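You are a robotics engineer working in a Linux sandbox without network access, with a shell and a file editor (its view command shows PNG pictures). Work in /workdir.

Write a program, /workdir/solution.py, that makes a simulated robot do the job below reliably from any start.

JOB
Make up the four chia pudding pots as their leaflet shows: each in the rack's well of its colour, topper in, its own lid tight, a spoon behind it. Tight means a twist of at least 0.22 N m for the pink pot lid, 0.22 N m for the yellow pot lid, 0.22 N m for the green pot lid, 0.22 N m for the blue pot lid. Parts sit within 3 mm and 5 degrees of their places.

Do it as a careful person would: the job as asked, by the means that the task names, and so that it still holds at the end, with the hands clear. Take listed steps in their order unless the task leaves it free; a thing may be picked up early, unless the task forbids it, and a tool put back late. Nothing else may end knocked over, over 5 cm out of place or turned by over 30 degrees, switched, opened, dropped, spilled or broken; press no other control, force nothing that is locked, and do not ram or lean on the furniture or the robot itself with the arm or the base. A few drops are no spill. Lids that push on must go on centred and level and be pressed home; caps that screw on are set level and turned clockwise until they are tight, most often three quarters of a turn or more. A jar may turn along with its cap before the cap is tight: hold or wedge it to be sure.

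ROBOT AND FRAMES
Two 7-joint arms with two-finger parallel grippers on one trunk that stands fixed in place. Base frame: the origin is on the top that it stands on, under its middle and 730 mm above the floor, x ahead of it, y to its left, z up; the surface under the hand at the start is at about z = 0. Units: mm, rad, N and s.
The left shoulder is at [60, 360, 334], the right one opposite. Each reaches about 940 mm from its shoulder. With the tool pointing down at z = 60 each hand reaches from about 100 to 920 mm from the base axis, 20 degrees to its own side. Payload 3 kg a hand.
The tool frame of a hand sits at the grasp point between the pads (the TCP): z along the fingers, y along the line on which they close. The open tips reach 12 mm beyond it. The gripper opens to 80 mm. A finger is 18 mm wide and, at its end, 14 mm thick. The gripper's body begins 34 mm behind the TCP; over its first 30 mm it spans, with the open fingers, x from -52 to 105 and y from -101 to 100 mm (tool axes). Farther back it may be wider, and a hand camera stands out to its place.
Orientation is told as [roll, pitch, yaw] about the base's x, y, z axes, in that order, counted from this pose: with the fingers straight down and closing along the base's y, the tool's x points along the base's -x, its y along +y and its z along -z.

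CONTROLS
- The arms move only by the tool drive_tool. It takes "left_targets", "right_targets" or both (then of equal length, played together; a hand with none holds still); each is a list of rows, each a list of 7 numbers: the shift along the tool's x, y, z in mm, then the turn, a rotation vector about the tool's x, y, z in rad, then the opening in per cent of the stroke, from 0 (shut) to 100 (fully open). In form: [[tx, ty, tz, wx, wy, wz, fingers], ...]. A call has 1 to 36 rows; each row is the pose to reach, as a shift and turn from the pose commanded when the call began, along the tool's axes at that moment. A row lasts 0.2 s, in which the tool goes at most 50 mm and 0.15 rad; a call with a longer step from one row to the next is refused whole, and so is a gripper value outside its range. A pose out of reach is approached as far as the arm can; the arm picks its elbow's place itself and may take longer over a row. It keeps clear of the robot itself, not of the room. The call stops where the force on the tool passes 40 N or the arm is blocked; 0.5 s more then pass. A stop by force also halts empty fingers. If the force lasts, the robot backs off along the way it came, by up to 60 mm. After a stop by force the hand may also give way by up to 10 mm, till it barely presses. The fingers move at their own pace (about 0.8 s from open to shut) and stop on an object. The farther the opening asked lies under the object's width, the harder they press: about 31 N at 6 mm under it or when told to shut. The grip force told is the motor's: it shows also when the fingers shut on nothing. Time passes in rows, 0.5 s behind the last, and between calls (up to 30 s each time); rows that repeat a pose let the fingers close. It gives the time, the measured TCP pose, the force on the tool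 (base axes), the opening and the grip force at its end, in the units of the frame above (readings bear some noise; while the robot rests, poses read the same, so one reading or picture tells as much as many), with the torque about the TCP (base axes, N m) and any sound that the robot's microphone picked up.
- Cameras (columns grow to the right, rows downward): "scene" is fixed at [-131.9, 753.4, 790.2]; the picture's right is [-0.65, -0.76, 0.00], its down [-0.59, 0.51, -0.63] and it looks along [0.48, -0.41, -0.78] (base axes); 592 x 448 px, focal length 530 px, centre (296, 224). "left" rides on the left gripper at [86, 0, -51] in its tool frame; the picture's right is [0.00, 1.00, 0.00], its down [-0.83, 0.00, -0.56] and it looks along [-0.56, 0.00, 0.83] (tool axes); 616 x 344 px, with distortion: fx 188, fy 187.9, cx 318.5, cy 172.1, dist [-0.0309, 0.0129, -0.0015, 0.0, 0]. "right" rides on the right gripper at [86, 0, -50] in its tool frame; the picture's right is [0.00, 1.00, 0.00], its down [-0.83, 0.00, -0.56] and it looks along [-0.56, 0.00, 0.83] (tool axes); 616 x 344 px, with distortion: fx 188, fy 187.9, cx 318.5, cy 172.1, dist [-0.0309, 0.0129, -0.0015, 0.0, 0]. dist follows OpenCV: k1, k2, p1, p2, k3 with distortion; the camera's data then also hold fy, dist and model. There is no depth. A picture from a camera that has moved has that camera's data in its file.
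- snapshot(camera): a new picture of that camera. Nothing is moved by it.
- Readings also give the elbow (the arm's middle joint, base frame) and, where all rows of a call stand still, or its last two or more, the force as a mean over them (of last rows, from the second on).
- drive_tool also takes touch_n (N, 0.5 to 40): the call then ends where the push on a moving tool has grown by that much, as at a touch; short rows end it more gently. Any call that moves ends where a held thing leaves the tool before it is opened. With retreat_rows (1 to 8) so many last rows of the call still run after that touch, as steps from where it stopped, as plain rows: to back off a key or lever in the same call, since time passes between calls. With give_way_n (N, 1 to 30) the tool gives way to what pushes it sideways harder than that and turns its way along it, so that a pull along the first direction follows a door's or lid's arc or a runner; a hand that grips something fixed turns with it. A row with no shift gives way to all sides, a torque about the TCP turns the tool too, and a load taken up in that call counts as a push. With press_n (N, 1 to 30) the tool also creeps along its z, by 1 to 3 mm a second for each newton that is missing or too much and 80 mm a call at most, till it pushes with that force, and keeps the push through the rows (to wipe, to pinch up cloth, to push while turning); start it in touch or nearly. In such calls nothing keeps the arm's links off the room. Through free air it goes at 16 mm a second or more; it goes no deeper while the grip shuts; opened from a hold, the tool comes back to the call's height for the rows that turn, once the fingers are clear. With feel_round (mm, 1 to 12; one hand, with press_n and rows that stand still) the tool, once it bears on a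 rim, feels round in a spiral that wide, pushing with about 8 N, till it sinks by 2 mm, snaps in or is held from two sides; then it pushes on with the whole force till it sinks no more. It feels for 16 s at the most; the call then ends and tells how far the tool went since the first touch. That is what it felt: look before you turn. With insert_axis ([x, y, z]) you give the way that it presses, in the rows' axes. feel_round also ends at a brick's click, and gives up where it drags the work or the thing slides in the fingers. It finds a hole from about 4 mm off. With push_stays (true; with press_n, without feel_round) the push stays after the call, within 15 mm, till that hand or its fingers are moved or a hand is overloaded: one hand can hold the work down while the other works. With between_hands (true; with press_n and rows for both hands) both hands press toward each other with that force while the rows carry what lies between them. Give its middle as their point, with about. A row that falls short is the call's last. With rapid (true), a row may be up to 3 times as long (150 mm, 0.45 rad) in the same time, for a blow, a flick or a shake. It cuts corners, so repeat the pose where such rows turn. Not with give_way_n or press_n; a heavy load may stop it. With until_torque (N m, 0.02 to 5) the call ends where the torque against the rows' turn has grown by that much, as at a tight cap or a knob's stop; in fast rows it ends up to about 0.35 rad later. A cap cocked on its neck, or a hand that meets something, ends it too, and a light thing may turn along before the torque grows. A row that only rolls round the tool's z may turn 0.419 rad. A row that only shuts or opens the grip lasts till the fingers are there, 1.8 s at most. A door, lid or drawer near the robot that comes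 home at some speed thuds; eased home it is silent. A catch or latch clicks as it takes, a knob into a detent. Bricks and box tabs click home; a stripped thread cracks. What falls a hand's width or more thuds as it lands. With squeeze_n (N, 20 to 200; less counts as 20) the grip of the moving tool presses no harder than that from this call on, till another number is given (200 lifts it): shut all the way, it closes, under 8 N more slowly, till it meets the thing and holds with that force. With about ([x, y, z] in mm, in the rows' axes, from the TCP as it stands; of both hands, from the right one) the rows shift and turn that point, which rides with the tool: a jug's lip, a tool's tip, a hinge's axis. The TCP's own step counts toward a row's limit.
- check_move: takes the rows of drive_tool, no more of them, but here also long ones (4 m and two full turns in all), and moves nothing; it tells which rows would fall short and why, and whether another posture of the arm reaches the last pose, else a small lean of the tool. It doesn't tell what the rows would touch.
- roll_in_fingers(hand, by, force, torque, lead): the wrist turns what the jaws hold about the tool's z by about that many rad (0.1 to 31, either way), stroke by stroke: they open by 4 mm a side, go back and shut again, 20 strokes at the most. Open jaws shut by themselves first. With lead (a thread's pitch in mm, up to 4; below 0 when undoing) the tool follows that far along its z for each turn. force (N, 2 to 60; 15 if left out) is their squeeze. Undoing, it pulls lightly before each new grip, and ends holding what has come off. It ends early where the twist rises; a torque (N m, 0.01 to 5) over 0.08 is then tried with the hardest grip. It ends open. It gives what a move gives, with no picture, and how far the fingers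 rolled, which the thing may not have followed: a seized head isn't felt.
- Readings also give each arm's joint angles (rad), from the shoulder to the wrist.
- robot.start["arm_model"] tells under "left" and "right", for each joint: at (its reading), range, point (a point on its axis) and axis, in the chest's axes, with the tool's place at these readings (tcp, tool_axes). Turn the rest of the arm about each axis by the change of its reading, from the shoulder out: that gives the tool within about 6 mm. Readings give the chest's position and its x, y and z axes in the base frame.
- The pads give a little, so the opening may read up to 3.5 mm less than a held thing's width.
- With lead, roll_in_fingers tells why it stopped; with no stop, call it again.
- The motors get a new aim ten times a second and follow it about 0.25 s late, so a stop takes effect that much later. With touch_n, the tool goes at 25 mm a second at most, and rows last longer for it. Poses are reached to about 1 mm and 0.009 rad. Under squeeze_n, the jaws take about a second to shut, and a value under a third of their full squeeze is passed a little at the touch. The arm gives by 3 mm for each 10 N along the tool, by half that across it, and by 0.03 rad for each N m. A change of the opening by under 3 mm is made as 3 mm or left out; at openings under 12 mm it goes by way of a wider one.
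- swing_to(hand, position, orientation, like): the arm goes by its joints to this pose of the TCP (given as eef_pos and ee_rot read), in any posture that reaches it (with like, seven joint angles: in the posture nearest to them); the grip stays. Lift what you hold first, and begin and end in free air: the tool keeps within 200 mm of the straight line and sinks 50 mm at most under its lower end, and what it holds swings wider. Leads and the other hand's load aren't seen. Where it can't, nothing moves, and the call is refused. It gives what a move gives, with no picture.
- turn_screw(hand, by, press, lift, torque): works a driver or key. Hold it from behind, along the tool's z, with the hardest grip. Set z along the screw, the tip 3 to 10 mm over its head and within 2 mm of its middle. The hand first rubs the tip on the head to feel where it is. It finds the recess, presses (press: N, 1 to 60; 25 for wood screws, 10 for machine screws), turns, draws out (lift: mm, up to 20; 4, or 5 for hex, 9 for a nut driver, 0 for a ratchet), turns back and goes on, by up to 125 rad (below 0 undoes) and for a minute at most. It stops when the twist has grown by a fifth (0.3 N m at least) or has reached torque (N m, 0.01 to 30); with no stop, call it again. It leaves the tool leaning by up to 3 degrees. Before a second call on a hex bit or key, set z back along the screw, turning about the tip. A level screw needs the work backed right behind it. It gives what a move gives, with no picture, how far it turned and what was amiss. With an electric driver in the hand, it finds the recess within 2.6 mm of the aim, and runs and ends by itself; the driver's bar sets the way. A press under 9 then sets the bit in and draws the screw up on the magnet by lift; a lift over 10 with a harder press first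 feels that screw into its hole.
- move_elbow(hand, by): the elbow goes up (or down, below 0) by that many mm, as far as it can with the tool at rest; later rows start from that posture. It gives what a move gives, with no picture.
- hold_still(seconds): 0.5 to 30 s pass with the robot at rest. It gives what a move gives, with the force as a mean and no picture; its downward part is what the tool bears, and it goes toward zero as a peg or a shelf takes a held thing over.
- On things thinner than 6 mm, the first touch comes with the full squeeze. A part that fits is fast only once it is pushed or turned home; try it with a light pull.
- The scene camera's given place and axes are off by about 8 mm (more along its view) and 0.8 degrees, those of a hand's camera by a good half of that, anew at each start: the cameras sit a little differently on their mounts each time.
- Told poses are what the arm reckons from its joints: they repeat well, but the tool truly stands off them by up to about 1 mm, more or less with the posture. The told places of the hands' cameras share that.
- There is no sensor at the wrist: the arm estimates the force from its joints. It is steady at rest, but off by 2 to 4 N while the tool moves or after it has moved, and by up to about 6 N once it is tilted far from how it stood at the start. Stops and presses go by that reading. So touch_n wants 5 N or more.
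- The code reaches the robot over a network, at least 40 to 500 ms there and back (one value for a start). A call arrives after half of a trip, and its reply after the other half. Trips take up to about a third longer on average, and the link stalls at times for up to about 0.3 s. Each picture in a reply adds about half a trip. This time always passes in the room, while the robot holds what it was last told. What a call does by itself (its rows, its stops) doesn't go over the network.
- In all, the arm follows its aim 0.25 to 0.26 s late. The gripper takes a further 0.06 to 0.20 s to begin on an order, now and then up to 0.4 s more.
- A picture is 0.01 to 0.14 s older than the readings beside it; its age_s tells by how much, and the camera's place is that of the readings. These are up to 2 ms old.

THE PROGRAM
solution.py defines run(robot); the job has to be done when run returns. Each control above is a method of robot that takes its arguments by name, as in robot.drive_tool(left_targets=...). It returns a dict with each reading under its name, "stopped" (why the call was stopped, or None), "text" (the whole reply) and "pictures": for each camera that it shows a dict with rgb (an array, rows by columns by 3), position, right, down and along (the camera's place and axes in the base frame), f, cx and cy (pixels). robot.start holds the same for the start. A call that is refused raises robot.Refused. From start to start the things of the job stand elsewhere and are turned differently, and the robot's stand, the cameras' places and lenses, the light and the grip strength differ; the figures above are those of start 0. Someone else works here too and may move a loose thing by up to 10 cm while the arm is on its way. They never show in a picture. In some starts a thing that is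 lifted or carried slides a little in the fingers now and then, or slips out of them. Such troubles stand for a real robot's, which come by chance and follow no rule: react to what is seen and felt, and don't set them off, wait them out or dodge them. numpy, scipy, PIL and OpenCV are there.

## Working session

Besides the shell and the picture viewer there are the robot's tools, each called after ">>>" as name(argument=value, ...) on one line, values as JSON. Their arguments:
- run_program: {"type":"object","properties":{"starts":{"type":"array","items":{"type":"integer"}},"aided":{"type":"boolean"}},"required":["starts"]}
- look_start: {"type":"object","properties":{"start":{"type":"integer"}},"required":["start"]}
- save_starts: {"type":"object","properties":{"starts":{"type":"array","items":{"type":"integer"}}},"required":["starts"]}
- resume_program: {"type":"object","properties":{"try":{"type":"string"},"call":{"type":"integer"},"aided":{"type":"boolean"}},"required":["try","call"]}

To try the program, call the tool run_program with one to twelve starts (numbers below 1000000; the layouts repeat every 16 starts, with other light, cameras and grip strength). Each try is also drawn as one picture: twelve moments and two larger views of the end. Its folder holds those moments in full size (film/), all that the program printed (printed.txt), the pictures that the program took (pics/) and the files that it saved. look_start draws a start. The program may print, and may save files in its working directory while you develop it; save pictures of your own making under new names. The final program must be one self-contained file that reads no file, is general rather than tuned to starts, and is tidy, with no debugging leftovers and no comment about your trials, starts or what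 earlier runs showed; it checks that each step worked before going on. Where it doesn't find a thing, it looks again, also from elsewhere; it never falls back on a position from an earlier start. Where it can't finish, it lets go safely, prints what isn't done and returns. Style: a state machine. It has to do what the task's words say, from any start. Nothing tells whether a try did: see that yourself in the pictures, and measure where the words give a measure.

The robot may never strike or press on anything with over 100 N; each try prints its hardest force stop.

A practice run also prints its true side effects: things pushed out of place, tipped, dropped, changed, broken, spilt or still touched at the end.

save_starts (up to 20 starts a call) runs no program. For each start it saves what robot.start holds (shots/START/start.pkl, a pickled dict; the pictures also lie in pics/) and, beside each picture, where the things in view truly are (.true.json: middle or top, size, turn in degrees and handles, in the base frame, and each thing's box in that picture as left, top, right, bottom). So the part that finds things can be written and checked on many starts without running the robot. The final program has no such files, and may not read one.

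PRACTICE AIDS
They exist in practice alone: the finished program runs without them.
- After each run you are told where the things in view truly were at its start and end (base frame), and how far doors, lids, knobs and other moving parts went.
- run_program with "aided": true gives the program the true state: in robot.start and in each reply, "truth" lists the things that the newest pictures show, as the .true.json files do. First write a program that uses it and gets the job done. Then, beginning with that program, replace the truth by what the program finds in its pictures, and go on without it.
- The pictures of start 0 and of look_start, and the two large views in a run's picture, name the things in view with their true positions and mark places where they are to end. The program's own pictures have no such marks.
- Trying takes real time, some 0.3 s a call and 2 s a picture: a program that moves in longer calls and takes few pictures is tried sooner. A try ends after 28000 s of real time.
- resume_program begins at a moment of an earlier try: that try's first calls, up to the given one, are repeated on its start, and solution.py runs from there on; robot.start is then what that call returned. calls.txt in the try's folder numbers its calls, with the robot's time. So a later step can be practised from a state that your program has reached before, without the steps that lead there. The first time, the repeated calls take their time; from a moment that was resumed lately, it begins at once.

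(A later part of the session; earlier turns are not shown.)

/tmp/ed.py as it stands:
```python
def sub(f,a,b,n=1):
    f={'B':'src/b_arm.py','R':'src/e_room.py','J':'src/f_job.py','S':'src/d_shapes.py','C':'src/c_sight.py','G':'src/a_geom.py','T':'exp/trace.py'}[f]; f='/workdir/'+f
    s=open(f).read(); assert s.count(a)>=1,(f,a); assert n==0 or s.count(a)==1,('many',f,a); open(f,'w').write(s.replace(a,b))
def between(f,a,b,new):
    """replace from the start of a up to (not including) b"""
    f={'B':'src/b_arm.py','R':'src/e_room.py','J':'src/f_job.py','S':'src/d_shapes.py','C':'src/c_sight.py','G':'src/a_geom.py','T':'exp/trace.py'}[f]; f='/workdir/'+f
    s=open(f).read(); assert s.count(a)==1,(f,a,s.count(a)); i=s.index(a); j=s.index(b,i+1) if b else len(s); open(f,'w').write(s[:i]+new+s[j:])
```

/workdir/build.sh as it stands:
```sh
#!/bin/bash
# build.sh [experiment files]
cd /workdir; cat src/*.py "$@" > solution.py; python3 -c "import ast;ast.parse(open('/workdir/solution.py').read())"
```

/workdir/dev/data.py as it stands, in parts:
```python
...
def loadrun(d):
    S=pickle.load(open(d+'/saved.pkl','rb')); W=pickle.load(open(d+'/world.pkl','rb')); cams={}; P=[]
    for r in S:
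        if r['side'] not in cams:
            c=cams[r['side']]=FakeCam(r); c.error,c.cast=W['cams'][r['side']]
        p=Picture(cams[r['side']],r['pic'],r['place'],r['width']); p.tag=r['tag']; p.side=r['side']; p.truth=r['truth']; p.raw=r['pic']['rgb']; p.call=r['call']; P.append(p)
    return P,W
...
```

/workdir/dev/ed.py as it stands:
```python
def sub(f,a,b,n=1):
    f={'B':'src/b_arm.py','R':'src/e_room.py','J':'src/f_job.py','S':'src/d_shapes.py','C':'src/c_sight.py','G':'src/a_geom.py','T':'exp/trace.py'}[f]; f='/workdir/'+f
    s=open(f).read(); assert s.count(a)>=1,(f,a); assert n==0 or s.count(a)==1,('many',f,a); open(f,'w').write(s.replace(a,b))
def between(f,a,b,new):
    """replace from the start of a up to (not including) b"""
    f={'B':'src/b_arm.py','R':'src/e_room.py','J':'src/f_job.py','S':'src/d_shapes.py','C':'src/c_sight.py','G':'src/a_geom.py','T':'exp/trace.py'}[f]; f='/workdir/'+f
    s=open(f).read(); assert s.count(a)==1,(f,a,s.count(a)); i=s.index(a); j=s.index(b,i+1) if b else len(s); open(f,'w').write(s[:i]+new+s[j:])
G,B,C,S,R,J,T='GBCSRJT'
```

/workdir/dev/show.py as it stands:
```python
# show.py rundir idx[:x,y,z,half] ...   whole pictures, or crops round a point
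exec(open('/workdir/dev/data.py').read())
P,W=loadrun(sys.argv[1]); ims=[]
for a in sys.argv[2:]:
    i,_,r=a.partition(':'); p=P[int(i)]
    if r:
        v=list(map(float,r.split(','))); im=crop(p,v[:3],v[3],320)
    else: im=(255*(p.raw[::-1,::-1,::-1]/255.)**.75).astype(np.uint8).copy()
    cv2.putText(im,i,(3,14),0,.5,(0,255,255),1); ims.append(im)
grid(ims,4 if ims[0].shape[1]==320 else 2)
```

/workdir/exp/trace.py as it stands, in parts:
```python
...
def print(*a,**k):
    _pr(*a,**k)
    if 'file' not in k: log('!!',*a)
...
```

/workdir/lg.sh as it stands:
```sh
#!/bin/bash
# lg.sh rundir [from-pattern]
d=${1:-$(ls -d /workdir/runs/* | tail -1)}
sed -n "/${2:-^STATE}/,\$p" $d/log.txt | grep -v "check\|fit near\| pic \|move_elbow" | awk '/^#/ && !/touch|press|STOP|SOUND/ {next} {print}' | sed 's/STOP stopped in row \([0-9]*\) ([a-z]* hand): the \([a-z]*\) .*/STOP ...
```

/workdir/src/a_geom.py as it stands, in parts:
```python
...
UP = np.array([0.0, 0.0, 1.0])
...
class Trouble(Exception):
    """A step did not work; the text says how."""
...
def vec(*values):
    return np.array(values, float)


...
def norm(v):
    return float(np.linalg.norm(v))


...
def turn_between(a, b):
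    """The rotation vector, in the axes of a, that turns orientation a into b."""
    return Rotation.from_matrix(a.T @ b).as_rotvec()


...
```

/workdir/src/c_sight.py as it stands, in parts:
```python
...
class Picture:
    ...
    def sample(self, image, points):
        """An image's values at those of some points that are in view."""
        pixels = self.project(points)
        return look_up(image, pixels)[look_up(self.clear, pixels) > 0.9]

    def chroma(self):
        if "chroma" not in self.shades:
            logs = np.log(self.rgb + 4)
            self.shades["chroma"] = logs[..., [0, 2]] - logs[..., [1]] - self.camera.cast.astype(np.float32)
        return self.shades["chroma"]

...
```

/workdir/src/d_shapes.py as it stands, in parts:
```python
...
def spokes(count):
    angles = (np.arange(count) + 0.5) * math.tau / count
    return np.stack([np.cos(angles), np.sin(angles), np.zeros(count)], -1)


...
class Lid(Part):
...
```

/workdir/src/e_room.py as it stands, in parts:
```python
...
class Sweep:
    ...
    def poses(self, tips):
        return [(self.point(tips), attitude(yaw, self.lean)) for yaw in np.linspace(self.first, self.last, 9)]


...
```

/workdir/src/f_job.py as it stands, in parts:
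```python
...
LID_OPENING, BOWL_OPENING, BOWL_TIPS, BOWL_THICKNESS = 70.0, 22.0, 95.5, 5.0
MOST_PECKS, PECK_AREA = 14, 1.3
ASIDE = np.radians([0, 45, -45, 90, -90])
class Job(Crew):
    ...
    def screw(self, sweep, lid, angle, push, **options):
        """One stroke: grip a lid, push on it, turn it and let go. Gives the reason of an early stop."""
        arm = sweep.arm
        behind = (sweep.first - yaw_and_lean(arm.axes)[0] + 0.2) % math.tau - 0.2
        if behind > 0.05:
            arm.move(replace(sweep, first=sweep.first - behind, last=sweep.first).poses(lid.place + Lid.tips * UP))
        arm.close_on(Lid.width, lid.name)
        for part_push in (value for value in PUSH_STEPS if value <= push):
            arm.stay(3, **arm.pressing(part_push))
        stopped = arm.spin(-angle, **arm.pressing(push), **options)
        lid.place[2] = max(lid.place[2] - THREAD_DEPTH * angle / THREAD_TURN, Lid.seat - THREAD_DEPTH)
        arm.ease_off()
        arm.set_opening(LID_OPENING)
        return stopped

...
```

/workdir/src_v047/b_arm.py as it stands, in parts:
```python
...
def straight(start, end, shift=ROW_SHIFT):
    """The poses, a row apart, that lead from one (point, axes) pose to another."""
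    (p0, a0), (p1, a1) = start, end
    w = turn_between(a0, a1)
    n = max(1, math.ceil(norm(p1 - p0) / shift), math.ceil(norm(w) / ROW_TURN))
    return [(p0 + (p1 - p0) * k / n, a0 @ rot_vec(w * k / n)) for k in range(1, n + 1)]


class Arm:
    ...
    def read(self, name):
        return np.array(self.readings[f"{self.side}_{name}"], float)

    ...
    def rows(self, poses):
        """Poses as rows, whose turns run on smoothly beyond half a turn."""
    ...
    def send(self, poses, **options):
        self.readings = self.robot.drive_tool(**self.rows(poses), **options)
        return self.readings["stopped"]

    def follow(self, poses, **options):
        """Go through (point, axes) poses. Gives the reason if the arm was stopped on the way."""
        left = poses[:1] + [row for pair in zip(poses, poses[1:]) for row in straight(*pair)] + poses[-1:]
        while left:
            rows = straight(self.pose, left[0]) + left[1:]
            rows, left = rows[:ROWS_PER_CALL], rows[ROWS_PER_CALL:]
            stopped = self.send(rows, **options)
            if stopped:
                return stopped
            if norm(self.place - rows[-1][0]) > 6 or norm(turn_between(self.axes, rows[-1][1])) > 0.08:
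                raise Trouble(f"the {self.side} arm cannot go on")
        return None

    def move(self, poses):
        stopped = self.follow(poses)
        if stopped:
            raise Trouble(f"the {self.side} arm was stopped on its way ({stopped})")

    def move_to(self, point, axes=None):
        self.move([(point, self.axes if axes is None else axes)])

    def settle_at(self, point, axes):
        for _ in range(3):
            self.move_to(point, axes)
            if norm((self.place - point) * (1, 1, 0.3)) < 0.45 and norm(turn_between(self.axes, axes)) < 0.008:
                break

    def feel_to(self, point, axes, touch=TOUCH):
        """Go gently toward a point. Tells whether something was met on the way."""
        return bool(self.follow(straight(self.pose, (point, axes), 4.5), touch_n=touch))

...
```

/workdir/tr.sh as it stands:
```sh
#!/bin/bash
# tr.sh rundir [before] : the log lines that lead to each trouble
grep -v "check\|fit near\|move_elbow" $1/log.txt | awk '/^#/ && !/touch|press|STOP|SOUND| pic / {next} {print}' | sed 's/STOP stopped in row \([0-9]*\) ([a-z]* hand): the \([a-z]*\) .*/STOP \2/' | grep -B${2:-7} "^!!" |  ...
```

```bash
cd /workdir && cat > /tmp/e6.py <<'EOF'
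exec(open('/workdir/dev/ed.py').read())
between(B,"            stopped = self.send(rows, **options)\n","    def move(self, poses):",'''            stopped = self.send(rows, **options)
            if not stopped and not self.is_at(*rows[-1], 6, 0.08):
                stopped = self.send(straight(self.pose, rows[-1]) + rows[-1:], **options)
            if stopped:
                return stopped
            if not self.is_at(*rows[-1], 6, 0.08):
                raise Trouble(f"the {self.side} arm cannot go on")
        return None

    def is_at(self, point, axes, shift, turn):
        return norm((self.place - point) * (1, 1, 0.5)) < shift and norm(turn_between(self.axes, axes)) < turn

''')
between(B,"    def settle_at(self, point, axes):","    def feel_to",'''    def settle_at(self, point, axes, shift=0.5):
        for _ in range(3):
            if not self.is_at(point, axes, shift, 0.016 * shift):
                self.move_to(point, axes)

''')
sub(J,'''            arm.move(replace(sweep, first=sweep.first - behind, last=sweep.first).poses(lid.place + Lid.tips * UP))
''','''            back = replace(sweep, first=sweep.first - behind, last=sweep.first).poses(lid.place + Lid.tips * UP)
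            arm.move(back)
            arm.settle_at(*back[-1], shift=1.5)
''')
sub(J,"MOST_PECKS, PECK_AREA = 14, 1.3","MOST_PECKS, PECK_AREA = 30, 1.3")
EOF
python3 /tmp/e6.py; W=150 ./lg.sh runs/052_start1039 "== stand_up" | grep "^==\|approach\|!!\|measure_load" | head -24;  ./tr.sh runs/052_start1029 5 | sed -n 7,16p
```

```text
== stand_up 
== make_room 
== fetch pink pot in its well
   approach right pink pot [ 325.3 -254.7    0. ] cost 22 yaw 70 lean 48
!! pink pot in its well: the right arm was stopped on its way (stopped in row 4 (right hand): the held thing left the tool; the commanded pose is now 
== release pink pot in its well
== look_round pink pot in its well
== stand_up pink pot in its well
   approach left fallen pink pot [ 311.7 -231.4    0. ] cost 19 yaw -98 lean 0
== lay_down 
== stand_up 
   approach left fallen pink pot [149.4  28.2   0. ] cost 16 yaw -30 lean 40
== lay_down 
   measure_load [44.6  0.2 42.7] lean -49.9
== stand_up 
== make_room 
== fetch yellow pot in its well
   approach left yellow pot [415.5 266.6   0. ] cost 0 yaw 350 lean 0
== insert yellow pot in its well
   measure_load [ 1.   0.8 61.5] lean -0.7
== fetch green pot in its well
   approach left green pot [323.8 364.1   0. ] cost 6 yaw 0 lean 16
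== insert green pot in its well
   measure_load [-17.5   0.6  61.4] lean 16.0
--
   fit yellow pot [494.  216.9   0. ] d [-0.3  1.6  0. ] tilt 0.0 sup 0.95 n 60
#94 r16 t284 [493.3 216.9  94.6] [-160.    48.2] F [-0.6  0.5 -1.2] Mz -0.26 w71.9 touch_n=9
#95 r8 t286 [494.2 216.5  83.7] [-160.    48.2] F [0.1 1.3 1.3] Mz -0.31 w71.9 touch_n=7.0 STOP force
#96 r6 t288 [494.2 216.7  83.2] [-160.   48.] F [-0.2  1.   2.2] Mz -0.16 w71.9 touch_n=7.0 STOP force
#97 r6 t289 [494.2 216.6  82.9] [-160.1   48. ] F [1.1 0.1 1.4] Mz -0.01 w71.9 touch_n=7.0 STOP force
!! yellow pot in its well: the fingers met something beside the yellow pot
--
#251 pic 36
   fit strawberry topper [325.1 285.7   0. ] d [-0.2  0.5  0. ] tilt 0.0 sup 1.00 n 72
```

```bash
cd /workdir && ./build.sh exp/trace.py
```

```text
(no output)
```

>>> run_program(starts=[1042,1043,1044,1045,1046,1047,1048,1049,1050,1051,1053,1054])

```text
start 1042: the program ran to its end; ended at 1699 s after 728 calls; force stops 0; side effects: none; picture: runs/053_start1042/film.png
truly, at the start (base frame, mm): white pot rack middle [272.0, 51.0, 20.0], turned -89.0 degrees; pink pudding pot middle [300.0, -273.0, 39.0], turned -83.0 degrees; strawberry topper middle [81.0, -221.0, 13.0], turned -115.0 degrees; bamboo spoon middle [421.0, 119.0, 20.0], turned 90.0 degrees; yellow pudding pot middle [399.0, 185.0, 39.0], turned -94.0 degrees; granola topper middle [50.0, 153.0, 13.0], turned -94.0 degrees; bamboo spoon middle [421.0, 73.0, 20.0], turned 90.0 degrees; green pudding pot middle [270.0, 363.0, 39.0], turned -152.0 degrees; strawberry topper middle [151.0, 137.0, 13.0], turned -80.0 degrees; bamboo spoon middle [421.0, 27.0, 20.0], turned 90.0 degrees; blue pudding pot middle [436.0, -142.0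, 39.0], turned -96.0 degrees; granola topper middle [345.0, -196.0, 13.0], turned -92.0 degrees; bamboo spoon middle [421.0, -19.0, 20.0], turned 90.0 degrees; pink pot lid middle [161.0, 250.0, 14.0], turned -168.0 degrees; yellow pot lid middle [199.0, -205.0, 14.0], turned -123.0 degrees; green pot lid middle [458.0, -279.0, 14.0], turned -88.0 degrees
truly, at the end (base frame, mm): white pot rack middle [274.0, 49.0, 20.0], turned -89.0 degrees; pink pudding pot middle [256.0, 179.0, 45.0], turned 155.0 degrees; strawberry topper middle [256.0, 179.0, 84.0], turned 151.0 degrees; bamboo spoon middle [315.0, 7.0, 66.0], turned 91.0 degrees; yellow pudding pot middle [258.0, 93.0, 45.0], turned 159.0 degrees; granola topper middle [262.0, -81.0, 84.0], turned 165.0 degrees; bamboo spoon middle [317.0, -79.0, 66.0], turned 91.0 degrees; green pudding pot middle [259.0, 6.0, 45.0], turned 68.0 degrees; strawberry topper middle [259.0, 6.0, 84.0], turned -70.0 degrees; bamboo spoon middle [314.0, 93.0, 66.0], turned 91.0 degrees; blue pudding pot middle [262.0, -80.0, 45.0], turned 144.0 degrees; granola topper middle [258.0, 92.0, 84.0], turned -139.0 degrees; bamboo spoon middle [311.0, 179.0, 66.0], turned 91.0 degrees; pink pot lid middle [256.0, 179.0, 86.0], turned 72.0 degrees; yellow pot lid middle [258.0, 93.0, 86.0], turned -26.0 degrees; green pot lid middle [259.0, 6.0, 86.0], turned 46.0 degrees
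pink pot in its well: the fingers closed to 0 mm instead of on the pink pot
All four pots are made up.

start 1043: the program ran to its end; ended at 1499 s after 709 calls; force stops 0; side effects: none; picture: runs/053_start1043/film.png
truly, at the start (base frame, mm): white pot rack middle [323.0, 150.0, 20.0], turned -90.0 degrees; pink pudding pot middle [320.0, -150.0, 39.0], turned -79.0 degrees; strawberry topper middle [115.0, -89.0, 13.0], turned -64.0 degrees; bamboo spoon middle [457.0, 176.0, 20.0], turned 89.0 degrees; yellow pudding pot middle [478.0, 306.0, 39.0], turned -102.0 degrees; granola topper middle [164.0, 242.0, 13.0], turned -110.0 degrees; bamboo spoon middle [457.0, 130.0, 20.0], turned 89.0 degrees; green pudding pot middle [326.0, 476.0, 39.0], turned 101.0 degrees; strawberry topper middle [201.0, 332.0, 13.0], turned -74.0 degrees; bamboo spoon middle [456.0, 84.0, 20.0], turned 89.0 degrees; blue pudding pot middle [460.0, -54.0, 39.0], turned -94.0 degrees; granola topper middle [384.0, -67.0, 13.0], turned -101.0 degrees; bamboo spoon middle [456.0, 38.0, 20.0], turned 89.0 degrees; pink pot lid middle [193.0, 431.0, 14.0], turned -27.0 degrees; yellow pot lid middle [230.0, -91.0, 14.0], turned -54.0 degrees; green pot lid middle [514.0, -184.0, 14.0], turned -111.0 degrees
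truly, at the end (base frame, mm): white pot rack middle [325.0, 146.0, 20.0], turned -90.0 degrees; pink pudding pot middle [311.0, 275.0, 45.0], turned 85.0 degrees; strawberry topper middle [310.0, 102.0, 84.0], turned -83.0 degrees; bamboo spoon middle [366.0, 274.0, 66.0], turned 89.0 degrees; yellow pudding pot middle [311.0, 189.0, 45.0], turned 111.0 degrees; granola topper middle [309.0, 16.0, 84.0], turned -128.0 degrees; bamboo spoon middle [366.0, 189.0, 66.0], turned 90.0 degrees; green pudding pot middle [310.0, 103.0, 45.0], turned -29.0 degrees; strawberry topper middle [312.0, 276.0, 84.0], turned -127.0 degrees; bamboo spoon middle [364.0, 16.0, 66.0], turned 90.0 degrees; blue pudding pot middle [309.0, 16.0, 45.0], turned 178.0 degrees; granola topper middle [311.0, 189.0, 84.0], turned -117.0 degrees; bamboo spoon middle [365.0, 102.0, 66.0], turned 90.0 degrees; pink pot lid middle [311.0, 275.0, 86.0], turned 172.0 degrees; yellow pot lid middle [311.0, 189.0, 86.0], turned 103.0 degrees; green pot lid middle [310.0, 103.0, 86.0], turned 142.0 degrees
yellow pot in its well: the fingers closed to 0 mm instead of on the yellow pot
All four pots are made up.

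start 1044: the program ran to its end; ended at 1437 s after 684 calls; force stops 0; side effects: none; picture: runs/053_start1044/film.png
truly, at the start (base frame, mm): white pot rack middle [323.0, 350.0, 20.0], turned -90.0 degrees; pink pudding pot middle [392.0, 34.0, 39.0], turned -29.0 degrees; strawberry topper middle [108.0, 161.0, 13.0], turned 166.0 degrees; bamboo spoon middle [460.0, 412.0, 20.0], turned 92.0 degrees; yellow pudding pot middle [484.0, 493.0, 39.0], turned -86.0 degrees; granola topper middle [128.0, 526.0, 13.0], turned -92.0 degrees; bamboo spoon middle [461.0, 366.0, 20.0], turned 92.0 degrees; green pudding pot middle [341.0, 666.0, 39.0], turned -91.0 degrees; strawberry topper middle [363.0, 590.0, 13.0], turned -66.0 degrees; bamboo spoon middle [463.0, 320.0, 20.0], turned 92.0 degrees; blue pudding pot middle [444.0, 184.0, 39.0], turned -60.0 degrees; granola topper middle [353.0, 135.0, 13.0], turned -93.0 degrees; bamboo spoon middle [464.0, 274.0, 20.0], turned 92.0 degrees; pink pot lid middle [152.0, 626.0, 14.0], turned -82.0 degrees; yellow pot lid middle [185.0, 243.0, 14.0], turned -100.0 degrees; green pot lid middle [499.0, 51.0, 14.0], turned -70.0 degrees
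truly, at the end (base frame, mm): white pot rack middle [331.0, 351.0, 20.0], turned -90.0 degrees; pink pudding pot middle [317.0, 480.0, 45.0], turned -165.0 degrees; strawberry topper middle [316.0, 307.0, 84.0], turned 15.0 degrees; bamboo spoon middle [374.0, 478.0, 66.0], turned 90.0 degrees; yellow pudding pot middle [316.0, 394.0, 45.0], turned 41.0 degrees; granola topper middle [316.0, 222.0, 84.0], turned 127.0 degrees; bamboo spoon middle [372.0, 393.0, 66.0], turned 90.0 degrees; green pudding pot middle [317.0, 308.0, 45.0], turned -13.0 degrees; strawberry topper middle [317.0, 480.0, 84.0], turned 179.0 degrees; bamboo spoon middle [371.0, 307.0, 66.0], turned 90.0 degrees; blue pudding pot middle [316.0, 222.0, 45.0], turned -151.0 degrees; granola topper middle [316.0, 394.0, 84.0], turned -95.0 degrees; bamboo spoon middle [371.0, 221.0, 66.0], turned 90.0 degrees; pink pot lid middle [317.0, 480.0, 86.0], turned 46.0 degrees; yellow pot lid middle [316.0, 394.0, 86.0], turned 170.0 degrees; green pot lid middle [317.0, 308.0, 86.0], turned -8.0 degrees
All four pots are made up.

start 1045: the program ran to its end; ended at 2444 s after 996 calls; force stops 0; side effects: none; picture: runs/053_start1045/film.png
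truly, at the start (base frame, mm): white pot rack middle [323.0, 50.0, 20.0], turned -90.0 degrees; pink pudding pot middle [360.0, -259.0, 39.0], turned -105.0 degrees; bamboo spoon middle [467.0, 124.0, 20.0], turned 83.0 degrees; yellow pudding pot middle [494.0, 216.0, 39.0], turned -113.0 degrees; granola topper middle [186.0, 226.0, 13.0], turned -123.0 degrees; bamboo spoon middle [461.0, 79.0, 20.0], turned 83.0 degrees; green pudding pot middle [347.0, 357.0, 39.0], turned -94.0 degrees; strawberry topper middle [324.0, 285.0, 13.0], turned -90.0 degrees; bamboo spoon middle [456.0, 33.0, 20.0], turned 83.0 degrees; blue pudding pot middle [424.0, -115.0, 39.0], turned -67.0 degrees; granola topper middle [330.0, -174.0, 13.0], turned -86.0 degrees; bamboo spoon middle [450.0, -12.0, 20.0], turned 83.0 degrees; pink pot lid middle [233.0, 368.0, 14.0], turned -80.0 degrees; yellow pot lid middle [219.0, -96.0, 14.0], turned -97.0 degrees; green pot lid middle [552.0, -267.0, 14.0], turned -115.0 degrees; blue pot lid middle [487.0, 322.0, 14.0], turned -61.0 degrees
truly, at the end (base frame, mm): white pot rack middle [324.0, 50.0, 20.0], turned -90.0 degrees; pink pudding pot middle [310.0, 180.0, 45.0], turned -145.0 degrees; strawberry topper middle [310.0, 179.0, 84.0], turned -117.0 degrees; bamboo spoon middle [467.0, 124.0, 20.0], turned 83.0 degrees; yellow pudding pot middle [309.0, 94.0, 45.0], turned 135.0 degrees; granola topper middle [309.0, -80.0, 84.0], turned 166.0 degrees; bamboo spoon middle [461.0, 79.0, 20.0], turned 83.0 degrees; green pudding pot middle [309.0, 7.0, 45.0], turned 96.0 degrees; strawberry topper middle [324.0, 285.0, 13.0], turned -90.0 degrees; bamboo spoon middle [364.0, -79.0, 66.0], turned 90.0 degrees; blue pudding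 pot middle [309.0, -80.0, 45.0], turned -108.0 degrees; granola topper middle [310.0, 94.0, 84.0], turned -145.0 degrees; bamboo spoon middle [367.0, 91.0, 66.0], turned 89.0 degrees; pink pot lid middle [310.0, 180.0, 91.0], turned -10.0 degrees; yellow pot lid middle [309.0, 94.0, 86.0], turned 126.0 degrees; green pot lid middle [552.0, -267.0, 14.0], turned -115.0 degrees
yellow pot in its well: the fingers met something beside the yellow pot
topper in the green pot: the part has not been found
topper in the green pot: the part has not been found
topper in the green pot: the part has not been found
topper in the green pot: the part has not been found
topper in the green pot: the part has not been found
pink lid tight: the pink lid is not on its pot
pink lid on: the part has not been found
pink lid on: the part has not been found
pink lid on: the part has not been found
pink lid on: the part has not been found
topper in the pink pot: the part has not been found
topper in the pink pot: the part has not been found
topper in the pink pot: the part has not been found
Not done: topper in the pink pot; pink lid on; pink lid tight; spoon behind the pink pot; spoon facing the pink pot; topper in the green pot; green lid on; green lid tight; spoon behind the green pot; spoon facing the green pot

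start 1046: the program ran to its end; ended at 1462 s after 697 calls; force stops 0; side effects: none; picture: runs/053_start1046/film.png
truly, at the start (base frame, mm): white pot rack middle [314.0, 152.0, 20.0], turned -91.0 degrees; pink pudding pot middle [346.0, -154.0, 39.0], turned -79.0 degrees; strawberry topper middle [169.0, -140.0, 13.0], turned 91.0 degrees; bamboo spoon middle [473.0, 203.0, 20.0], turned 88.0 degrees; yellow pudding pot middle [491.0, 304.0, 39.0], turned -74.0 degrees; granola topper middle [181.0, 267.0, 13.0], turned -94.0 degrees; bamboo spoon middle [471.0, 157.0, 20.0], turned 88.0 degrees; green pudding pot middle [393.0, 454.0, 39.0], turned -62.0 degrees; strawberry topper middle [313.0, 402.0, 13.0], turned -90.0 degrees; bamboo spoon middle [469.0, 111.0, 20.0], turned 88.0 degrees; blue pudding pot middle [501.0, -45.0, 39.0], turned -92.0 degrees; granola topper middle [330.0, -73.0, 13.0], turned -92.0 degrees; bamboo spoon middle [467.0, 65.0, 20.0], turned 88.0 degrees; pink pot lid middle [212.0, 469.0, 14.0], turned -92.0 degrees; yellow pot lid middle [164.0, -47.0, 14.0], turned -73.0 degrees; green pot lid middle [477.0, -153.0, 14.0], turned -85.0 degrees
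truly, at the end (base frame, mm): white pot rack middle [317.0, 153.0, 20.0], turned -92.0 degrees; pink pudding pot middle [307.0, 283.0, 45.0], turned 137.0 degrees; strawberry topper middle [301.0, 110.0, 84.0], turned 19.0 degrees; bamboo spoon middle [362.0, 280.0, 66.0], turned 88.0 degrees; yellow pudding pot middle [304.0, 197.0, 45.0], turned -12.0 degrees; granola topper middle [299.0, 24.0, 84.0], turned -164.0 degrees; bamboo spoon middle [359.0, 194.0, 66.0], turned 88.0 degrees; green pudding pot middle [301.0, 110.0, 45.0], turned 167.0 degrees; strawberry topper middle [306.0, 282.0, 84.0], turned 166.0 degrees; bamboo spoon middle [354.0, 23.0, 66.0], turned 89.0 degrees; blue pudding pot middle [299.0, 24.0, 45.0], turned 159.0 degrees; granola topper middle [304.0, 197.0, 84.0], turned -70.0 degrees; bamboo spoon middle [356.0, 109.0, 66.0], turned 89.0 degrees; pink pot lid middle [307.0, 283.0, 86.0], turned 27.0 degrees; yellow pot lid middle [304.0, 197.0, 86.0], turned 82.0 degrees; green pot lid middle [301.0, 110.0, 86.0], turned 146.0 degrees
All four pots are made up.

start 1047: the program ran to its end; ended at 1619 s after 762 calls; force stops 0; side effects: none; picture: runs/053_start1047/film.png
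truly, at the start (base frame, mm): white pot rack middle [273.0, 100.0, 20.0], turned -90.0 degrees; pink pudding pot middle [271.0, -204.0, 39.0], turned -111.0 degrees; strawberry topper middle [89.0, -203.0, 13.0], turned -65.0 degrees; bamboo spoon middle [421.0, 191.0, 20.0], turned 87.0 degrees; yellow pudding pot middle [407.0, 286.0, 39.0], turned -120.0 degrees; bamboo spoon middle [419.0, 145.0, 20.0], turned 87.0 degrees; green pudding pot middle [306.0, 407.0, 39.0], turned -61.0 degrees; strawberry topper middle [165.0, 243.0, 13.0], turned -76.0 degrees; bamboo spoon middle [416.0, 99.0, 20.0], turned 87.0 degrees; blue pudding pot middle [436.0, -60.0, 39.0], turned -120.0 degrees; granola topper middle [313.0, -120.0, 13.0], turned -86.0 degrees; bamboo spoon middle [414.0, 53.0, 20.0], turned 87.0 degrees; pink pot lid middle [180.0, 381.0, 14.0], turned -90.0 degrees; yellow pot lid middle [106.0, -8.0, 14.0], turned -90.0 degrees; green pot lid middle [473.0, -194.0, 14.0], turned -71.0 degrees; blue pot lid middle [506.0, 378.0, 14.0], turned -68.0 degrees
truly, at the end (base frame, mm): white pot rack middle [276.0, 101.0, 20.0], turned -90.0 degrees; pink pudding pot middle [262.0, 230.0, 45.0], turned 90.0 degrees; strawberry topper middle [263.0, 58.0, 84.0], turned -141.0 degrees; bamboo spoon middle [317.0, 144.0, 66.0], turned 90.0 degrees; yellow pudding pot middle [261.0, 143.0, 45.0], turned 134.0 degrees; granola topper middle [262.0, -29.0, 84.0], turned -122.0 degrees; bamboo spoon middle [317.0, 230.0, 66.0], turned 90.0 degrees; green pudding pot middle [262.0, 58.0, 45.0], turned 164.0 degrees; strawberry topper middle [262.0, 231.0, 84.0], turned -137.0 degrees; bamboo spoon middle [317.0, 58.0, 66.0], turned 90.0 degrees; blue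 pudding pot middle [262.0, -28.0, 45.0], turned -172.0 degrees; granola topper middle [262.0, 144.0, 84.0], turned -153.0 degrees; bamboo spoon middle [317.0, -29.0, 66.0], turned 90.0 degrees; pink pot lid middle [262.0, 230.0, 86.0], turned 68.0 degrees; yellow pot lid middle [261.0, 143.0, 86.0], turned 17.0 degrees; green pot lid middle [262.0, 58.0, 86.0], turned 136.0 degrees
All four pots are made up.

start 1048: the program ran to its end; ended at 1763 s after 724 calls; force stops 0; side effects: none; picture: runs/053_start1048/film.png
truly, at the start (base frame, mm): white pot rack middle [323.0, 250.0, 20.0], turned -90.0 degrees; pink pudding pot middle [333.0, -55.0, 39.0], turned -93.0 degrees; strawberry topper middle [139.0, -22.0, 13.0], turned -114.0 degrees; bamboo spoon middle [464.0, 313.0, 20.0], turned 89.0 degrees; yellow pudding pot middle [499.0, 389.0, 39.0], turned -93.0 degrees; granola topper middle [210.0, 349.0, 13.0], turned -27.0 degrees; bamboo spoon middle [464.0, 267.0, 20.0], turned 89.0 degrees; green pudding pot middle [428.0, 444.0, 39.0], turned -93.0 degrees; strawberry topper middle [343.0, 480.0, 13.0], turned -103.0 degrees; bamboo spoon middle [463.0, 221.0, 20.0], turned 89.0 degrees; blue pudding pot middle [453.0, 59.0, 39.0], turned -117.0 degrees; granola topper middle [365.0, 27.0, 13.0], turned -86.0 degrees; bamboo spoon middle [462.0, 175.0, 20.0], turned 89.0 degrees; yellow pot lid middle [195.0, 131.0, 14.0], turned -103.0 degrees; green pot lid middle [548.0, -56.0, 14.0], turned -83.0 degrees; blue pot lid middle [520.0, 567.0, 14.0], turned -63.0 degrees
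truly, at the end (base frame, mm): white pot rack middle [325.0, 250.0, 20.0], turned -91.0 degrees; pink pudding pot middle [312.0, 380.0, 45.0], turned 45.0 degrees; strawberry topper middle [309.0, 208.0, 84.0], turned 124.0 degrees; bamboo spoon middle [368.0, 378.0, 66.0], turned 90.0 degrees; granola topper middle [309.0, 121.0, 84.0], turned 22.0 degrees; bamboo spoon middle [367.0, 205.0, 66.0], turned 89.0 degrees; strawberry topper middle [313.0, 380.0, 84.0], turned 144.0 degrees; bamboo spoon middle [366.0, 293.0, 66.0], turned 89.0 degrees; blue pudding pot middle [309.0, 121.0, 45.0], turned 171.0 degrees; granola topper middle [312.0, 294.0, 84.0], turned -138.0 degrees; bamboo spoon middle [366.0, 119.0, 66.0], turned 89.0 degrees; pink pot lid middle [312.0, 380.0, 86.0], turned -143.0 degrees; yellow pot lid middle [311.0, 294.0, 86.0], turned 169.0 degrees; green pot lid middle [309.0, 208.0, 86.0], turned 58.0 degrees; blue pot lid middle [309.0, 121.0, 86.0], turned 29.0 degrees; grey spoon comb middle [448.0, 244.0, 10.0], turned -91.0 degrees
yellow pot in its well: the fingers met something beside the yellow pot
All four pots are made up.

start 1049: the program ran to its end; ended at 1524 s after 704 calls; force stops 0; side effects: none; picture: runs/053_start1049/film.png
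truly, at the start (base frame, mm): white pot rack middle [323.0, 350.0, 20.0], turned -90.0 degrees; pink pudding pot middle [393.0, 56.0, 39.0], turned -93.0 degrees; bamboo spoon middle [467.0, 411.0, 20.0], turned 90.0 degrees; yellow pudding pot middle [473.0, 572.0, 39.0], turned -122.0 degrees; granola topper middle [161.0, 510.0, 13.0], turned -113.0 degrees; bamboo spoon middle [467.0, 365.0, 20.0], turned 90.0 degrees; green pudding pot middle [327.0, 662.0, 39.0], turned -92.0 degrees; strawberry topper middle [321.0, 572.0, 13.0], turned -73.0 degrees; bamboo spoon middle [467.0, 319.0, 20.0], turned 90.0 degrees; blue pudding pot middle [492.0, 148.0, 39.0], turned -75.0 degrees; granola topper middle [332.0, 136.0, 13.0], turned -86.0 degrees; bamboo spoon middle [467.0, 273.0, 20.0], turned 90.0 degrees; pink pot lid middle [176.0, 628.0, 14.0], turned 97.0 degrees; yellow pot lid middle [184.0, 216.0, 14.0], turned -72.0 degrees; green pot lid middle [555.0, 43.0, 14.0], turned -69.0 degrees; blue pot lid middle [481.0, 669.0, 14.0], turned -71.0 degrees
truly, at the end (base frame, mm): white pot rack middle [324.0, 353.0, 20.0], turned -90.0 degrees; pink pudding pot middle [310.0, 483.0, 45.0], turned -49.0 degrees; strawberry topper middle [309.0, 311.0, 84.0], turned 145.0 degrees; bamboo spoon middle [363.0, 224.0, 66.0], turned 90.0 degrees; yellow pudding pot middle [310.0, 397.0, 45.0], turned 103.0 degrees; granola topper middle [309.0, 225.0, 84.0], turned 77.0 degrees; bamboo spoon middle [367.0, 394.0, 66.0], turned 90.0 degrees; green pudding pot middle [309.0, 310.0, 45.0], turned 86.0 degrees; strawberry topper middle [310.0, 483.0, 84.0], turned -156.0 degrees; bamboo spoon middle [364.0, 310.0, 66.0], turned 90.0 degrees; blue pudding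 pot middle [309.0, 225.0, 45.0], turned 124.0 degrees; granola topper middle [309.0, 397.0, 84.0], turned -60.0 degrees; bamboo spoon middle [365.0, 482.0, 66.0], turned 90.0 degrees; pink pot lid middle [310.0, 483.0, 86.0], turned -83.0 degrees; yellow pot lid middle [310.0, 397.0, 86.0], turned 176.0 degrees; green pot lid middle [309.0, 310.0, 86.0], turned -158.0 degrees
blue lid on: the blue lid is not where it was
All four pots are made up.

start 1050: the program ran to its end; ended at 2210 s after 1055 calls; force stops 0; side effects: none; picture: runs/053_start1050/film.png
truly, at the start (base frame, mm): white pot rack middle [323.0, 350.0, 20.0], turned -90.0 degrees; pink pudding pot middle [345.0, 40.0, 39.0], turned -95.0 degrees; strawberry topper middle [141.0, 47.0, 13.0], turned 139.0 degrees; bamboo spoon middle [468.0, 425.0, 20.0], turned 86.0 degrees; yellow pudding pot middle [500.0, 567.0, 39.0], turned -99.0 degrees; granola topper middle [174.0, 485.0, 13.0], turned -77.0 degrees; bamboo spoon middle [466.0, 379.0, 20.0], turned 86.0 degrees; green pudding pot middle [365.0, 651.0, 39.0], turned -70.0 degrees; strawberry topper middle [232.0, 578.0, 13.0], turned -88.0 degrees; bamboo spoon middle [463.0, 333.0, 20.0], turned 86.0 degrees; blue pudding pot middle [462.0, 134.0, 39.0], turned -60.0 degrees; granola topper middle [362.0, 118.0, 13.0], turned -88.0 degrees; bamboo spoon middle [460.0, 287.0, 20.0], turned 86.0 degrees; pink pot lid middle [118.0, 635.0, 14.0], turned -112.0 degrees; green pot lid middle [554.0, 29.0, 14.0], turned -93.0 degrees; blue pot lid middle [469.0, 659.0, 14.0], turned 104.0 degrees
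truly, at the end (base frame, mm): white pot rack middle [325.0, 347.0, 20.0], turned -91.0 degrees; pink pudding pot middle [312.0, 477.0, 45.0], turned -86.0 degrees; strawberry topper middle [308.0, 305.0, 84.0], turned 89.0 degrees; bamboo spoon middle [363.0, 216.0, 66.0], turned 89.0 degrees; yellow pudding pot middle [311.0, 391.0, 45.0], turned 41.0 degrees; granola topper middle [308.0, 218.0, 84.0], turned 77.0 degrees; bamboo spoon middle [368.0, 475.0, 66.0], turned 89.0 degrees; green pudding pot middle [309.0, 305.0, 45.0], turned 130.0 degrees; strawberry topper middle [312.0, 476.0, 84.0], turned 121.0 degrees; bamboo spoon middle [366.0, 389.0, 66.0], turned 89.0 degrees; blue pudding pot middle [308.0, 218.0, 45.0], turned -167.0 degrees; granola topper middle [311.0, 390.0, 84.0], turned -179.0 degrees; bamboo spoon middle [365.0, 304.0, 66.0], turned 89.0 degrees; pink pot lid middle [312.0, 477.0, 86.0], turned -21.0 degrees; yellow pot lid middle [311.0, 391.0, 86.0], turned 3.0 degrees; green pot lid middle [309.0, 305.0, 86.0], turned -141.0 degrees
green lid on: the fingers closed to 0 mm instead of on the green lid
yellow lid on: the part has not been found
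yellow lid on: the part has not been found
yellow lid on: the part has not been found
yellow lid on: the part has not been found
Not done: yellow lid on; yellow lid tight

start 1051: the program ran to its end; ended at 1578 s after 662 calls; force stops 0; side effects: none; picture: runs/053_start1051/film.png
truly, at the start (base frame, mm): white pot rack middle [323.0, 50.0, 20.0], turned -90.0 degrees; pink pudding pot middle [399.0, -269.0, 39.0], turned -103.0 degrees; strawberry topper middle [299.0, -242.0, 13.0], turned -85.0 degrees; bamboo spoon middle [452.0, 131.0, 20.0], turned 91.0 degrees; yellow pudding pot middle [483.0, 208.0, 39.0], turned -77.0 degrees; granola topper middle [214.0, 127.0, 13.0], turned -107.0 degrees; bamboo spoon middle [453.0, 85.0, 20.0], turned 91.0 degrees; green pudding pot middle [306.0, 354.0, 39.0], turned 125.0 degrees; strawberry topper middle [370.0, 268.0, 13.0], turned -77.0 degrees; bamboo spoon middle [454.0, 39.0, 20.0], turned 91.0 degrees; blue pudding pot middle [441.0, -111.0, 39.0], turned -83.0 degrees; granola topper middle [336.0, -167.0, 13.0], turned -87.0 degrees; bamboo spoon middle [454.0, -7.0, 20.0], turned 91.0 degrees; pink pot lid middle [180.0, 259.0, 14.0], turned 25.0 degrees; yellow pot lid middle [185.0, -93.0, 14.0], turned -70.0 degrees; green pot lid middle [482.0, -194.0, 14.0], turned -88.0 degrees
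truly, at the end (base frame, mm): white pot rack middle [326.0, 51.0, 20.0], turned -90.0 degrees; pink pudding pot middle [312.0, 180.0, 45.0], turned 166.0 degrees; strawberry topper middle [312.0, 8.0, 84.0], turned 101.0 degrees; bamboo spoon middle [367.0, 94.0, 66.0], turned 90.0 degrees; yellow pudding pot middle [311.0, 95.0, 45.0], turned -93.0 degrees; granola topper middle [312.0, -79.0, 84.0], turned 153.0 degrees; bamboo spoon middle [367.0, 180.0, 66.0], turned 90.0 degrees; green pudding pot middle [312.0, 9.0, 45.0], turned 1.0 degrees; strawberry topper middle [312.0, 179.0, 84.0], turned -89.0 degrees; bamboo spoon middle [367.0, 8.0, 66.0], turned 90.0 degrees; blue pudding pot middle [312.0, -79.0, 45.0], turned -163.0 degrees; granola topper middle [311.0, 94.0, 84.0], turned -99.0 degrees; bamboo spoon middle [366.0, -78.0, 66.0], turned 90.0 degrees; pink pot lid middle [312.0, 180.0, 86.0], turned -106.0 degrees; yellow pot lid middle [311.0, 95.0, 86.0], turned 121.0 degrees; green pot lid middle [312.0, 9.0, 86.0], turned 151.0 degrees
All four pots are made up.

start 1053: the program ran to its end; ended at 1657 s after 721 calls; force stops 0; side effects: none; picture: runs/053_start1053/film.png
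truly, at the start (base frame, mm): white pot rack middle [334.0, 347.0, 20.0], turned -90.0 degrees; pink pudding pot middle [330.0, 36.0, 39.0], turned -97.0 degrees; bamboo spoon middle [471.0, 419.0, 20.0], turned 90.0 degrees; yellow pudding pot middle [457.0, 559.0, 39.0], turned -106.0 degrees; granola topper middle [114.0, 486.0, 13.0], turned -91.0 degrees; bamboo spoon middle [471.0, 373.0, 20.0], turned 90.0 degrees; green pudding pot middle [366.0, 673.0, 39.0], turned -68.0 degrees; strawberry topper middle [363.0, 576.0, 13.0], turned 120.0 degrees; bamboo spoon middle [471.0, 327.0, 20.0], turned 90.0 degrees; blue pudding pot middle [488.0, 185.0, 39.0], turned -116.0 degrees; granola topper middle [397.0, 117.0, 13.0], turned -175.0 degrees; bamboo spoon middle [471.0, 281.0, 20.0], turned 90.0 degrees; pink pot lid middle [218.0, 541.0, 14.0], turned -28.0 degrees; yellow pot lid middle [185.0, 162.0, 14.0], turned -79.0 degrees; green pot lid middle [498.0, 11.0, 14.0], turned 98.0 degrees; blue pot lid middle [544.0, 618.0, 14.0], turned -95.0 degrees
truly, at the end (base frame, mm): white pot rack middle [336.0, 348.0, 20.0], turned -91.0 degrees; pink pudding pot middle [323.0, 478.0, 45.0], turned -54.0 degrees; strawberry topper middle [320.0, 306.0, 84.0], turned -153.0 degrees; bamboo spoon middle [377.0, 391.0, 66.0], turned 89.0 degrees; yellow pudding pot middle [321.0, 392.0, 45.0], turned 135.0 degrees; granola topper middle [320.0, 220.0, 84.0], turned 15.0 degrees; bamboo spoon middle [378.0, 476.0, 66.0], turned 89.0 degrees; green pudding pot middle [321.0, 306.0, 45.0], turned 131.0 degrees; strawberry topper middle [322.0, 478.0, 84.0], turned 33.0 degrees; bamboo spoon middle [375.0, 305.0, 66.0], turned 89.0 degrees; blue pudding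 pot middle [319.0, 219.0, 45.0], turned -160.0 degrees; granola topper middle [321.0, 393.0, 84.0], turned 155.0 degrees; bamboo spoon middle [374.0, 219.0, 66.0], turned 89.0 degrees; pink pot lid middle [323.0, 478.0, 86.0], turned 127.0 degrees; yellow pot lid middle [321.0, 392.0, 86.0], turned -146.0 degrees; green pot lid middle [321.0, 306.0, 86.0], turned -81.0 degrees
All four pots are made up.

start 1054: the program ran to its end; ended at 1514 s after 732 calls; force stops 0; side effects: none; picture: runs/053_start1054/film.png
truly, at the start (base frame, mm): white pot rack middle [323.0, 350.0, 20.0], turned -90.0 degrees; pink pudding pot middle [331.0, 32.0, 39.0], turned -91.0 degrees; strawberry topper middle [149.0, 45.0, 13.0], turned -81.0 degrees; bamboo spoon middle [456.0, 421.0, 20.0], turned 91.0 degrees; yellow pudding pot middle [464.0, 571.0, 39.0], turned -64.0 degrees; granola topper middle [180.0, 489.0, 13.0], turned -67.0 degrees; bamboo spoon middle [457.0, 375.0, 20.0], turned 91.0 degrees; green pudding pot middle [368.0, 661.0, 39.0], turned -68.0 degrees; strawberry topper middle [209.0, 572.0, 13.0], turned -88.0 degrees; bamboo spoon middle [458.0, 329.0, 20.0], turned 91.0 degrees; blue pudding pot middle [457.0, 195.0, 39.0], turned -102.0 degrees; granola topper middle [330.0, 110.0, 13.0], turned -73.0 degrees; bamboo spoon middle [458.0, 283.0, 20.0], turned 91.0 degrees; pink pot lid middle [141.0, 664.0, 14.0], turned -64.0 degrees; yellow pot lid middle [137.0, 177.0, 14.0], turned -104.0 degrees; green pot lid middle [524.0, 76.0, 14.0], turned -30.0 degrees
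truly, at the end (base frame, mm): white pot rack middle [324.0, 352.0, 20.0], turned -90.0 degrees; pink pudding pot middle [310.0, 482.0, 45.0], turned 82.0 degrees; strawberry topper middle [310.0, 482.0, 84.0], turned -169.0 degrees; bamboo spoon middle [367.0, 396.0, 66.0], turned 90.0 degrees; yellow pudding pot middle [309.0, 396.0, 45.0], turned 114.0 degrees; granola topper middle [309.0, 224.0, 84.0], turned 93.0 degrees; bamboo spoon middle [365.0, 481.0, 66.0], turned 90.0 degrees; green pudding pot middle [310.0, 309.0, 45.0], turned 115.0 degrees; strawberry topper middle [310.0, 310.0, 84.0], turned 103.0 degrees; bamboo spoon middle [364.0, 309.0, 66.0], turned 90.0 degrees; blue pudding pot middle [309.0, 223.0, 45.0], turned 161.0 degrees; granola topper middle [310.0, 396.0, 84.0], turned -136.0 degrees; bamboo spoon middle [364.0, 222.0, 66.0], turned 91.0 degrees; pink pot lid middle [310.0, 482.0, 86.0], turned 2.0 degrees; yellow pot lid middle [309.0, 396.0, 86.0], turned 48.0 degrees; green pot lid middle [310.0, 309.0, 86.0], turned -155.0 degrees
blue pot in its well: the left arm was stopped on its way (stopped in row 4 (left hand): the held thing left the tool; the commanded pose is now the measured one)
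All four pots are made up.
```

```bash
cd /workdir && sed -n '1,/^STATE/p' runs/053_start1045/log.txt | grep "topper\|^==" | cut -c1-110 | head -24; echo; grep -B7 -m1 "not on its pot" runs/053_start1045/log.txt | cut -c1-130; echo; grep -n "^== \|look_at\|^!!\|fit rack" runs/053_start1050/log.txt | grep -B12 -m1 "yellow lid on: the part" | cut -c1-130
```

```text
== look_round 
   fit strawberry topper [ 330.5 -173.9    0. ] d [ 0.5 -1.9  0. ] tilt 0.0 sup 0.97 n 561
   fit strawberry topper [324.5 285.2   0. ] d [0.5 1.2 0. ] tilt 0.0 sup 0.94 n 612
   fit strawberry topper [ 154.8 -242.2    0. ] d [-1.2 -0.2  0. ] tilt 0.0 sup 0.86 n 263
   fit strawberry topper [186.1 225.9   0. ] d [ 0.1 -0.1  0. ] tilt 0.0 sup 0.89 n 405
   fit granola topper [ 330.5 -173.9    0. ] d [ 0.5 -1.9  0. ] tilt 0.0 sup 0.97 n 561
   fit granola topper [ 154.8 -242.2    0. ] d [-1.2 -0.2  0. ] tilt 0.0 sup 0.86 n 263
   fit granola topper [186.1 225.9   0. ] d [ 0.1 -0.1  0. ] tilt 0.0 sup 0.89 n 405
   fit strawberry topper [ 154.8 -242.2    0. ] d [-1.2 -0.2  0. ] tilt 0.0 sup 0.86 n 263
   fit strawberry topper [186.1 225.9   0. ] d [ 0.1 -0.1  0. ] tilt 0.0 sup 0.89 n 405
   fit granola topper [186.1 225.9   0. ] d [ 0.1 -0.1  0. ] tilt 0.0 sup 0.89 n 405
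== stand_up 
== make_room 

#442 move_elbow t1071 [-0.874, -0.78, -0.131, 2.581, -0.101, 1.333, 0.099] [-53.0, -240.9, 615.9] None
#444 l23 t1078 [306.8 179.9 140.2] [66.1  0.2] F [-1.3 -1.1  0.4] Mz -0.12 w70.3
#445 move_elbow t1080 [0.305, -0.333, 0.419, 3.011, 0.316, 0.452, 1.573] [19.0, 337.9, 657.2] None
   hover_for left lean 0 66 -> -229
#446 pic 85
   fit pink lid [310.2 179.3  75.5] d [ 2.1 -0.2 -1.5] tilt 0.2 sup 0.05 n 8
   look_at None
!! pink lid tight: the pink lid is not on its pot

1184:   fit rack [325.4 346.7   0. ] d [ 0.9 -0.6  0. ] tilt 0.0 sup 0.71 n 468
1186:   look_at [312.6 477.5  72.8] tilt 0.2 sup 0.88
1188:   look_at [312.6 477.5  72.8] tilt 0.2 sup 0.88
1193:   look_at [369.8 476.8   7.1] tilt 2.0 sup 0.75
1194:== look_round spoon facing the blue pot
1210:   fit rack [617.  325.9   0. ] d [-11.    3.9   0. ] tilt 0.0 sup 0.18 n 50
1211:   fit rack [618.6 267.1   0. ] d [ -9.4 -10.9   0. ] tilt 0.0 sup 0.08 n 26
1212:   fit rack [325.4 346.2   0. ] d [ 0.  -0.5  0. ] tilt 0.0 sup 0.99 n 90
1213:   fit rack [325.3 347.    0. ] d [-0.1  0.8  0. ] tilt 0.0 sup 0.96 n 295
1228:== stand_up spoon facing the blue pot
1229:== make_room 
1231:== fetch yellow lid on
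1232:!! yellow lid on: the part has not been found
```

```bash
cd /workdir && sed -n 1150,1183p runs/053_start1050/log.txt | grep "pic\|fit\|look_at" | cut -c1-120 | tail -22; cat > dev/t_hue.py <<'EOF'
exec(open('/workdir/dev/data.py').read())
np.set_printoptions(precision=2,suppress=True)
P,W=loadrun(sys.argv[1]); print({k:v[1] for k,v in W['cams'].items()})
def hs(p,pts):
    c=p.sample(p.chroma(),pts)
    if len(c)<3: return '-'
    m=np.median(c,0); return '%s h%.0f s%.2f L%.0f'%(p.side[0],np.degrees(np.arctan2(m[1],m[0])),np.hypot(*m),np.median(p.sample(p.rgb,pts)))
for a in sys.argv[2:]:
    idx,_,r=a.partition(':'); v=list(map(float,r.split(','))); lo,hi=map(int,idx.split('-'))
    print(a,[hs(P[i],vec(*v[:3])+v[3]*spokes(24)) for i in range(lo,hi+1)])
EOF
python3 dev/t_hue.py runs/053_start1045 0-9:324,285,18,8 0-9:154,-242,18,8 0-9:186,226,18,8 0-9:233,368,27,25 84-85:310,179,104,25; python3 dev/show.py runs/053_start1045 2:324,285,18,30 3:324,285,18,30 0:154,-242,18,30 3:233,368,18,30 84:310,179,104,100 85:310,179,104,100 86:310,179,104,60 87:310,179,104,60
```

```text
   fit spoon [366.2 303.3   7.1] d [ 1.3 -0.1 -6.9] tilt 1.7 sup 0.73 n 207
   fit spoon [365.2 303.1  22.9] d [ 0.3 -0.4  0.9] tilt 1.0 sup 0.74 n 208
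   fit spoon [365.3 303.   30.7] d [ 0.5 -0.5  0.7] tilt 1.4 sup 0.69 n 195
   look_at [366.2 303.3   7.1] tilt 1.7 sup 0.73
#814 pic 79
#823 pic 80
   fit rack [324.5 347.3   0. ] d [-2.2 -0.   0. ] tilt 0.0 sup 0.69 n 653
   fit rack [282.2 345.4   0. ] d [-0.5 -2.   0. ] tilt 0.0 sup 0.13 n 131
   fit rack [324.5 347.3   0. ] d [-0.2 -0.   0. ] tilt 0.0 sup 0.69 n 652
   fit yellow lid [310.5 390.8  72. ] d [0.3 5.5 0. ] tilt 1.0 sup 0.98 n 290
   look_at [310.5 390.8  72. ] tilt 1.0 sup 0.98
   fit yellow lid [310.5 390.8  72. ] d [0.3 5.5 0. ] tilt 1.0 sup 0.98 n 290
   look_at [310.5 390.8  72. ] tilt 1.0 sup 0.98
   fit spoon [367.5 389.5   7. ] d [1.  0.2 1. ] tilt 1.5 sup 0.71 n 199
   fit spoon [367.5 389.6   7.2] d [ 1.   0.3 -6.8] tilt 1.5 sup 0.70 n 197
   fit spoon [367.1 389.1  15.7] d [ 0.6 -0.2 -6.3] tilt 1.3 sup 0.70 n 197
   fit spoon [365.8 389.6  35.2] d [-0.7  0.3  5.2] tilt 0.4 sup 0.64 n 180
   look_at [367.5 389.5   7. ] tilt 1.5 sup 0.71
#827 pic 81
#831 pic 82
   fit rack [325.4 346.7   0. ] d [-1.1 -0.6  0. ] tilt 0.0 sup 0.71 n 470
   fit rack [331.1 284.6   0. ] d [ 0.6 -4.7  0. ] tilt 0.0 sup 0.13 n 71
{'right': array([ 0.01, -0.05]), 'left': array([ 0.  , -0.01])}
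0-9:324,285,18,8 ['r h-2 s1.07 L79', 'r h-3 s1.01 L84', 'l h-7 s1.07 L89', 'l h-7 s1.02 L91', 'l h-7 s1.12 L74', '-', 'l h-6 s1.03 L83', 'r h-2 s1.20 L71', 'r h-2 s1.10 L70', 'r h-2 s1.11 L86']
0-9:154,-242,18,8 ['r h-0 s1.05 L57', 'r h-1 s0.91 L75', '-', 'l h-8 s0.87 L79', '-', '-', '-', '-', '-', 'r h-1 s0.89 L79']
0-9:186,226,18,8 ['r h-59 s0.65 L128', 'r h-60 s0.74 L109', 'l h-63 s0.70 L162', 'l h-61 s0.72 L137', 'l h-61 s0.74 L120', '-', 'l h-61 s0.72 L135', '-', '-', '-']
0-9:233,368,27,25 ['r h16 s0.56 L139', 'r h16 s0.55 L139', 'l h9 s0.55 L149', 'l h7 s0.55 L140', 'l h10 s0.64 L119', '-', 'l h9 s0.59 L143', '-', 'r h15 s0.52 L125', 'r h16 s0.58 L141']
84-85:310,179,104,25 ['r h18 s0.64 L145', 'l h10 s0.62 L146']
```

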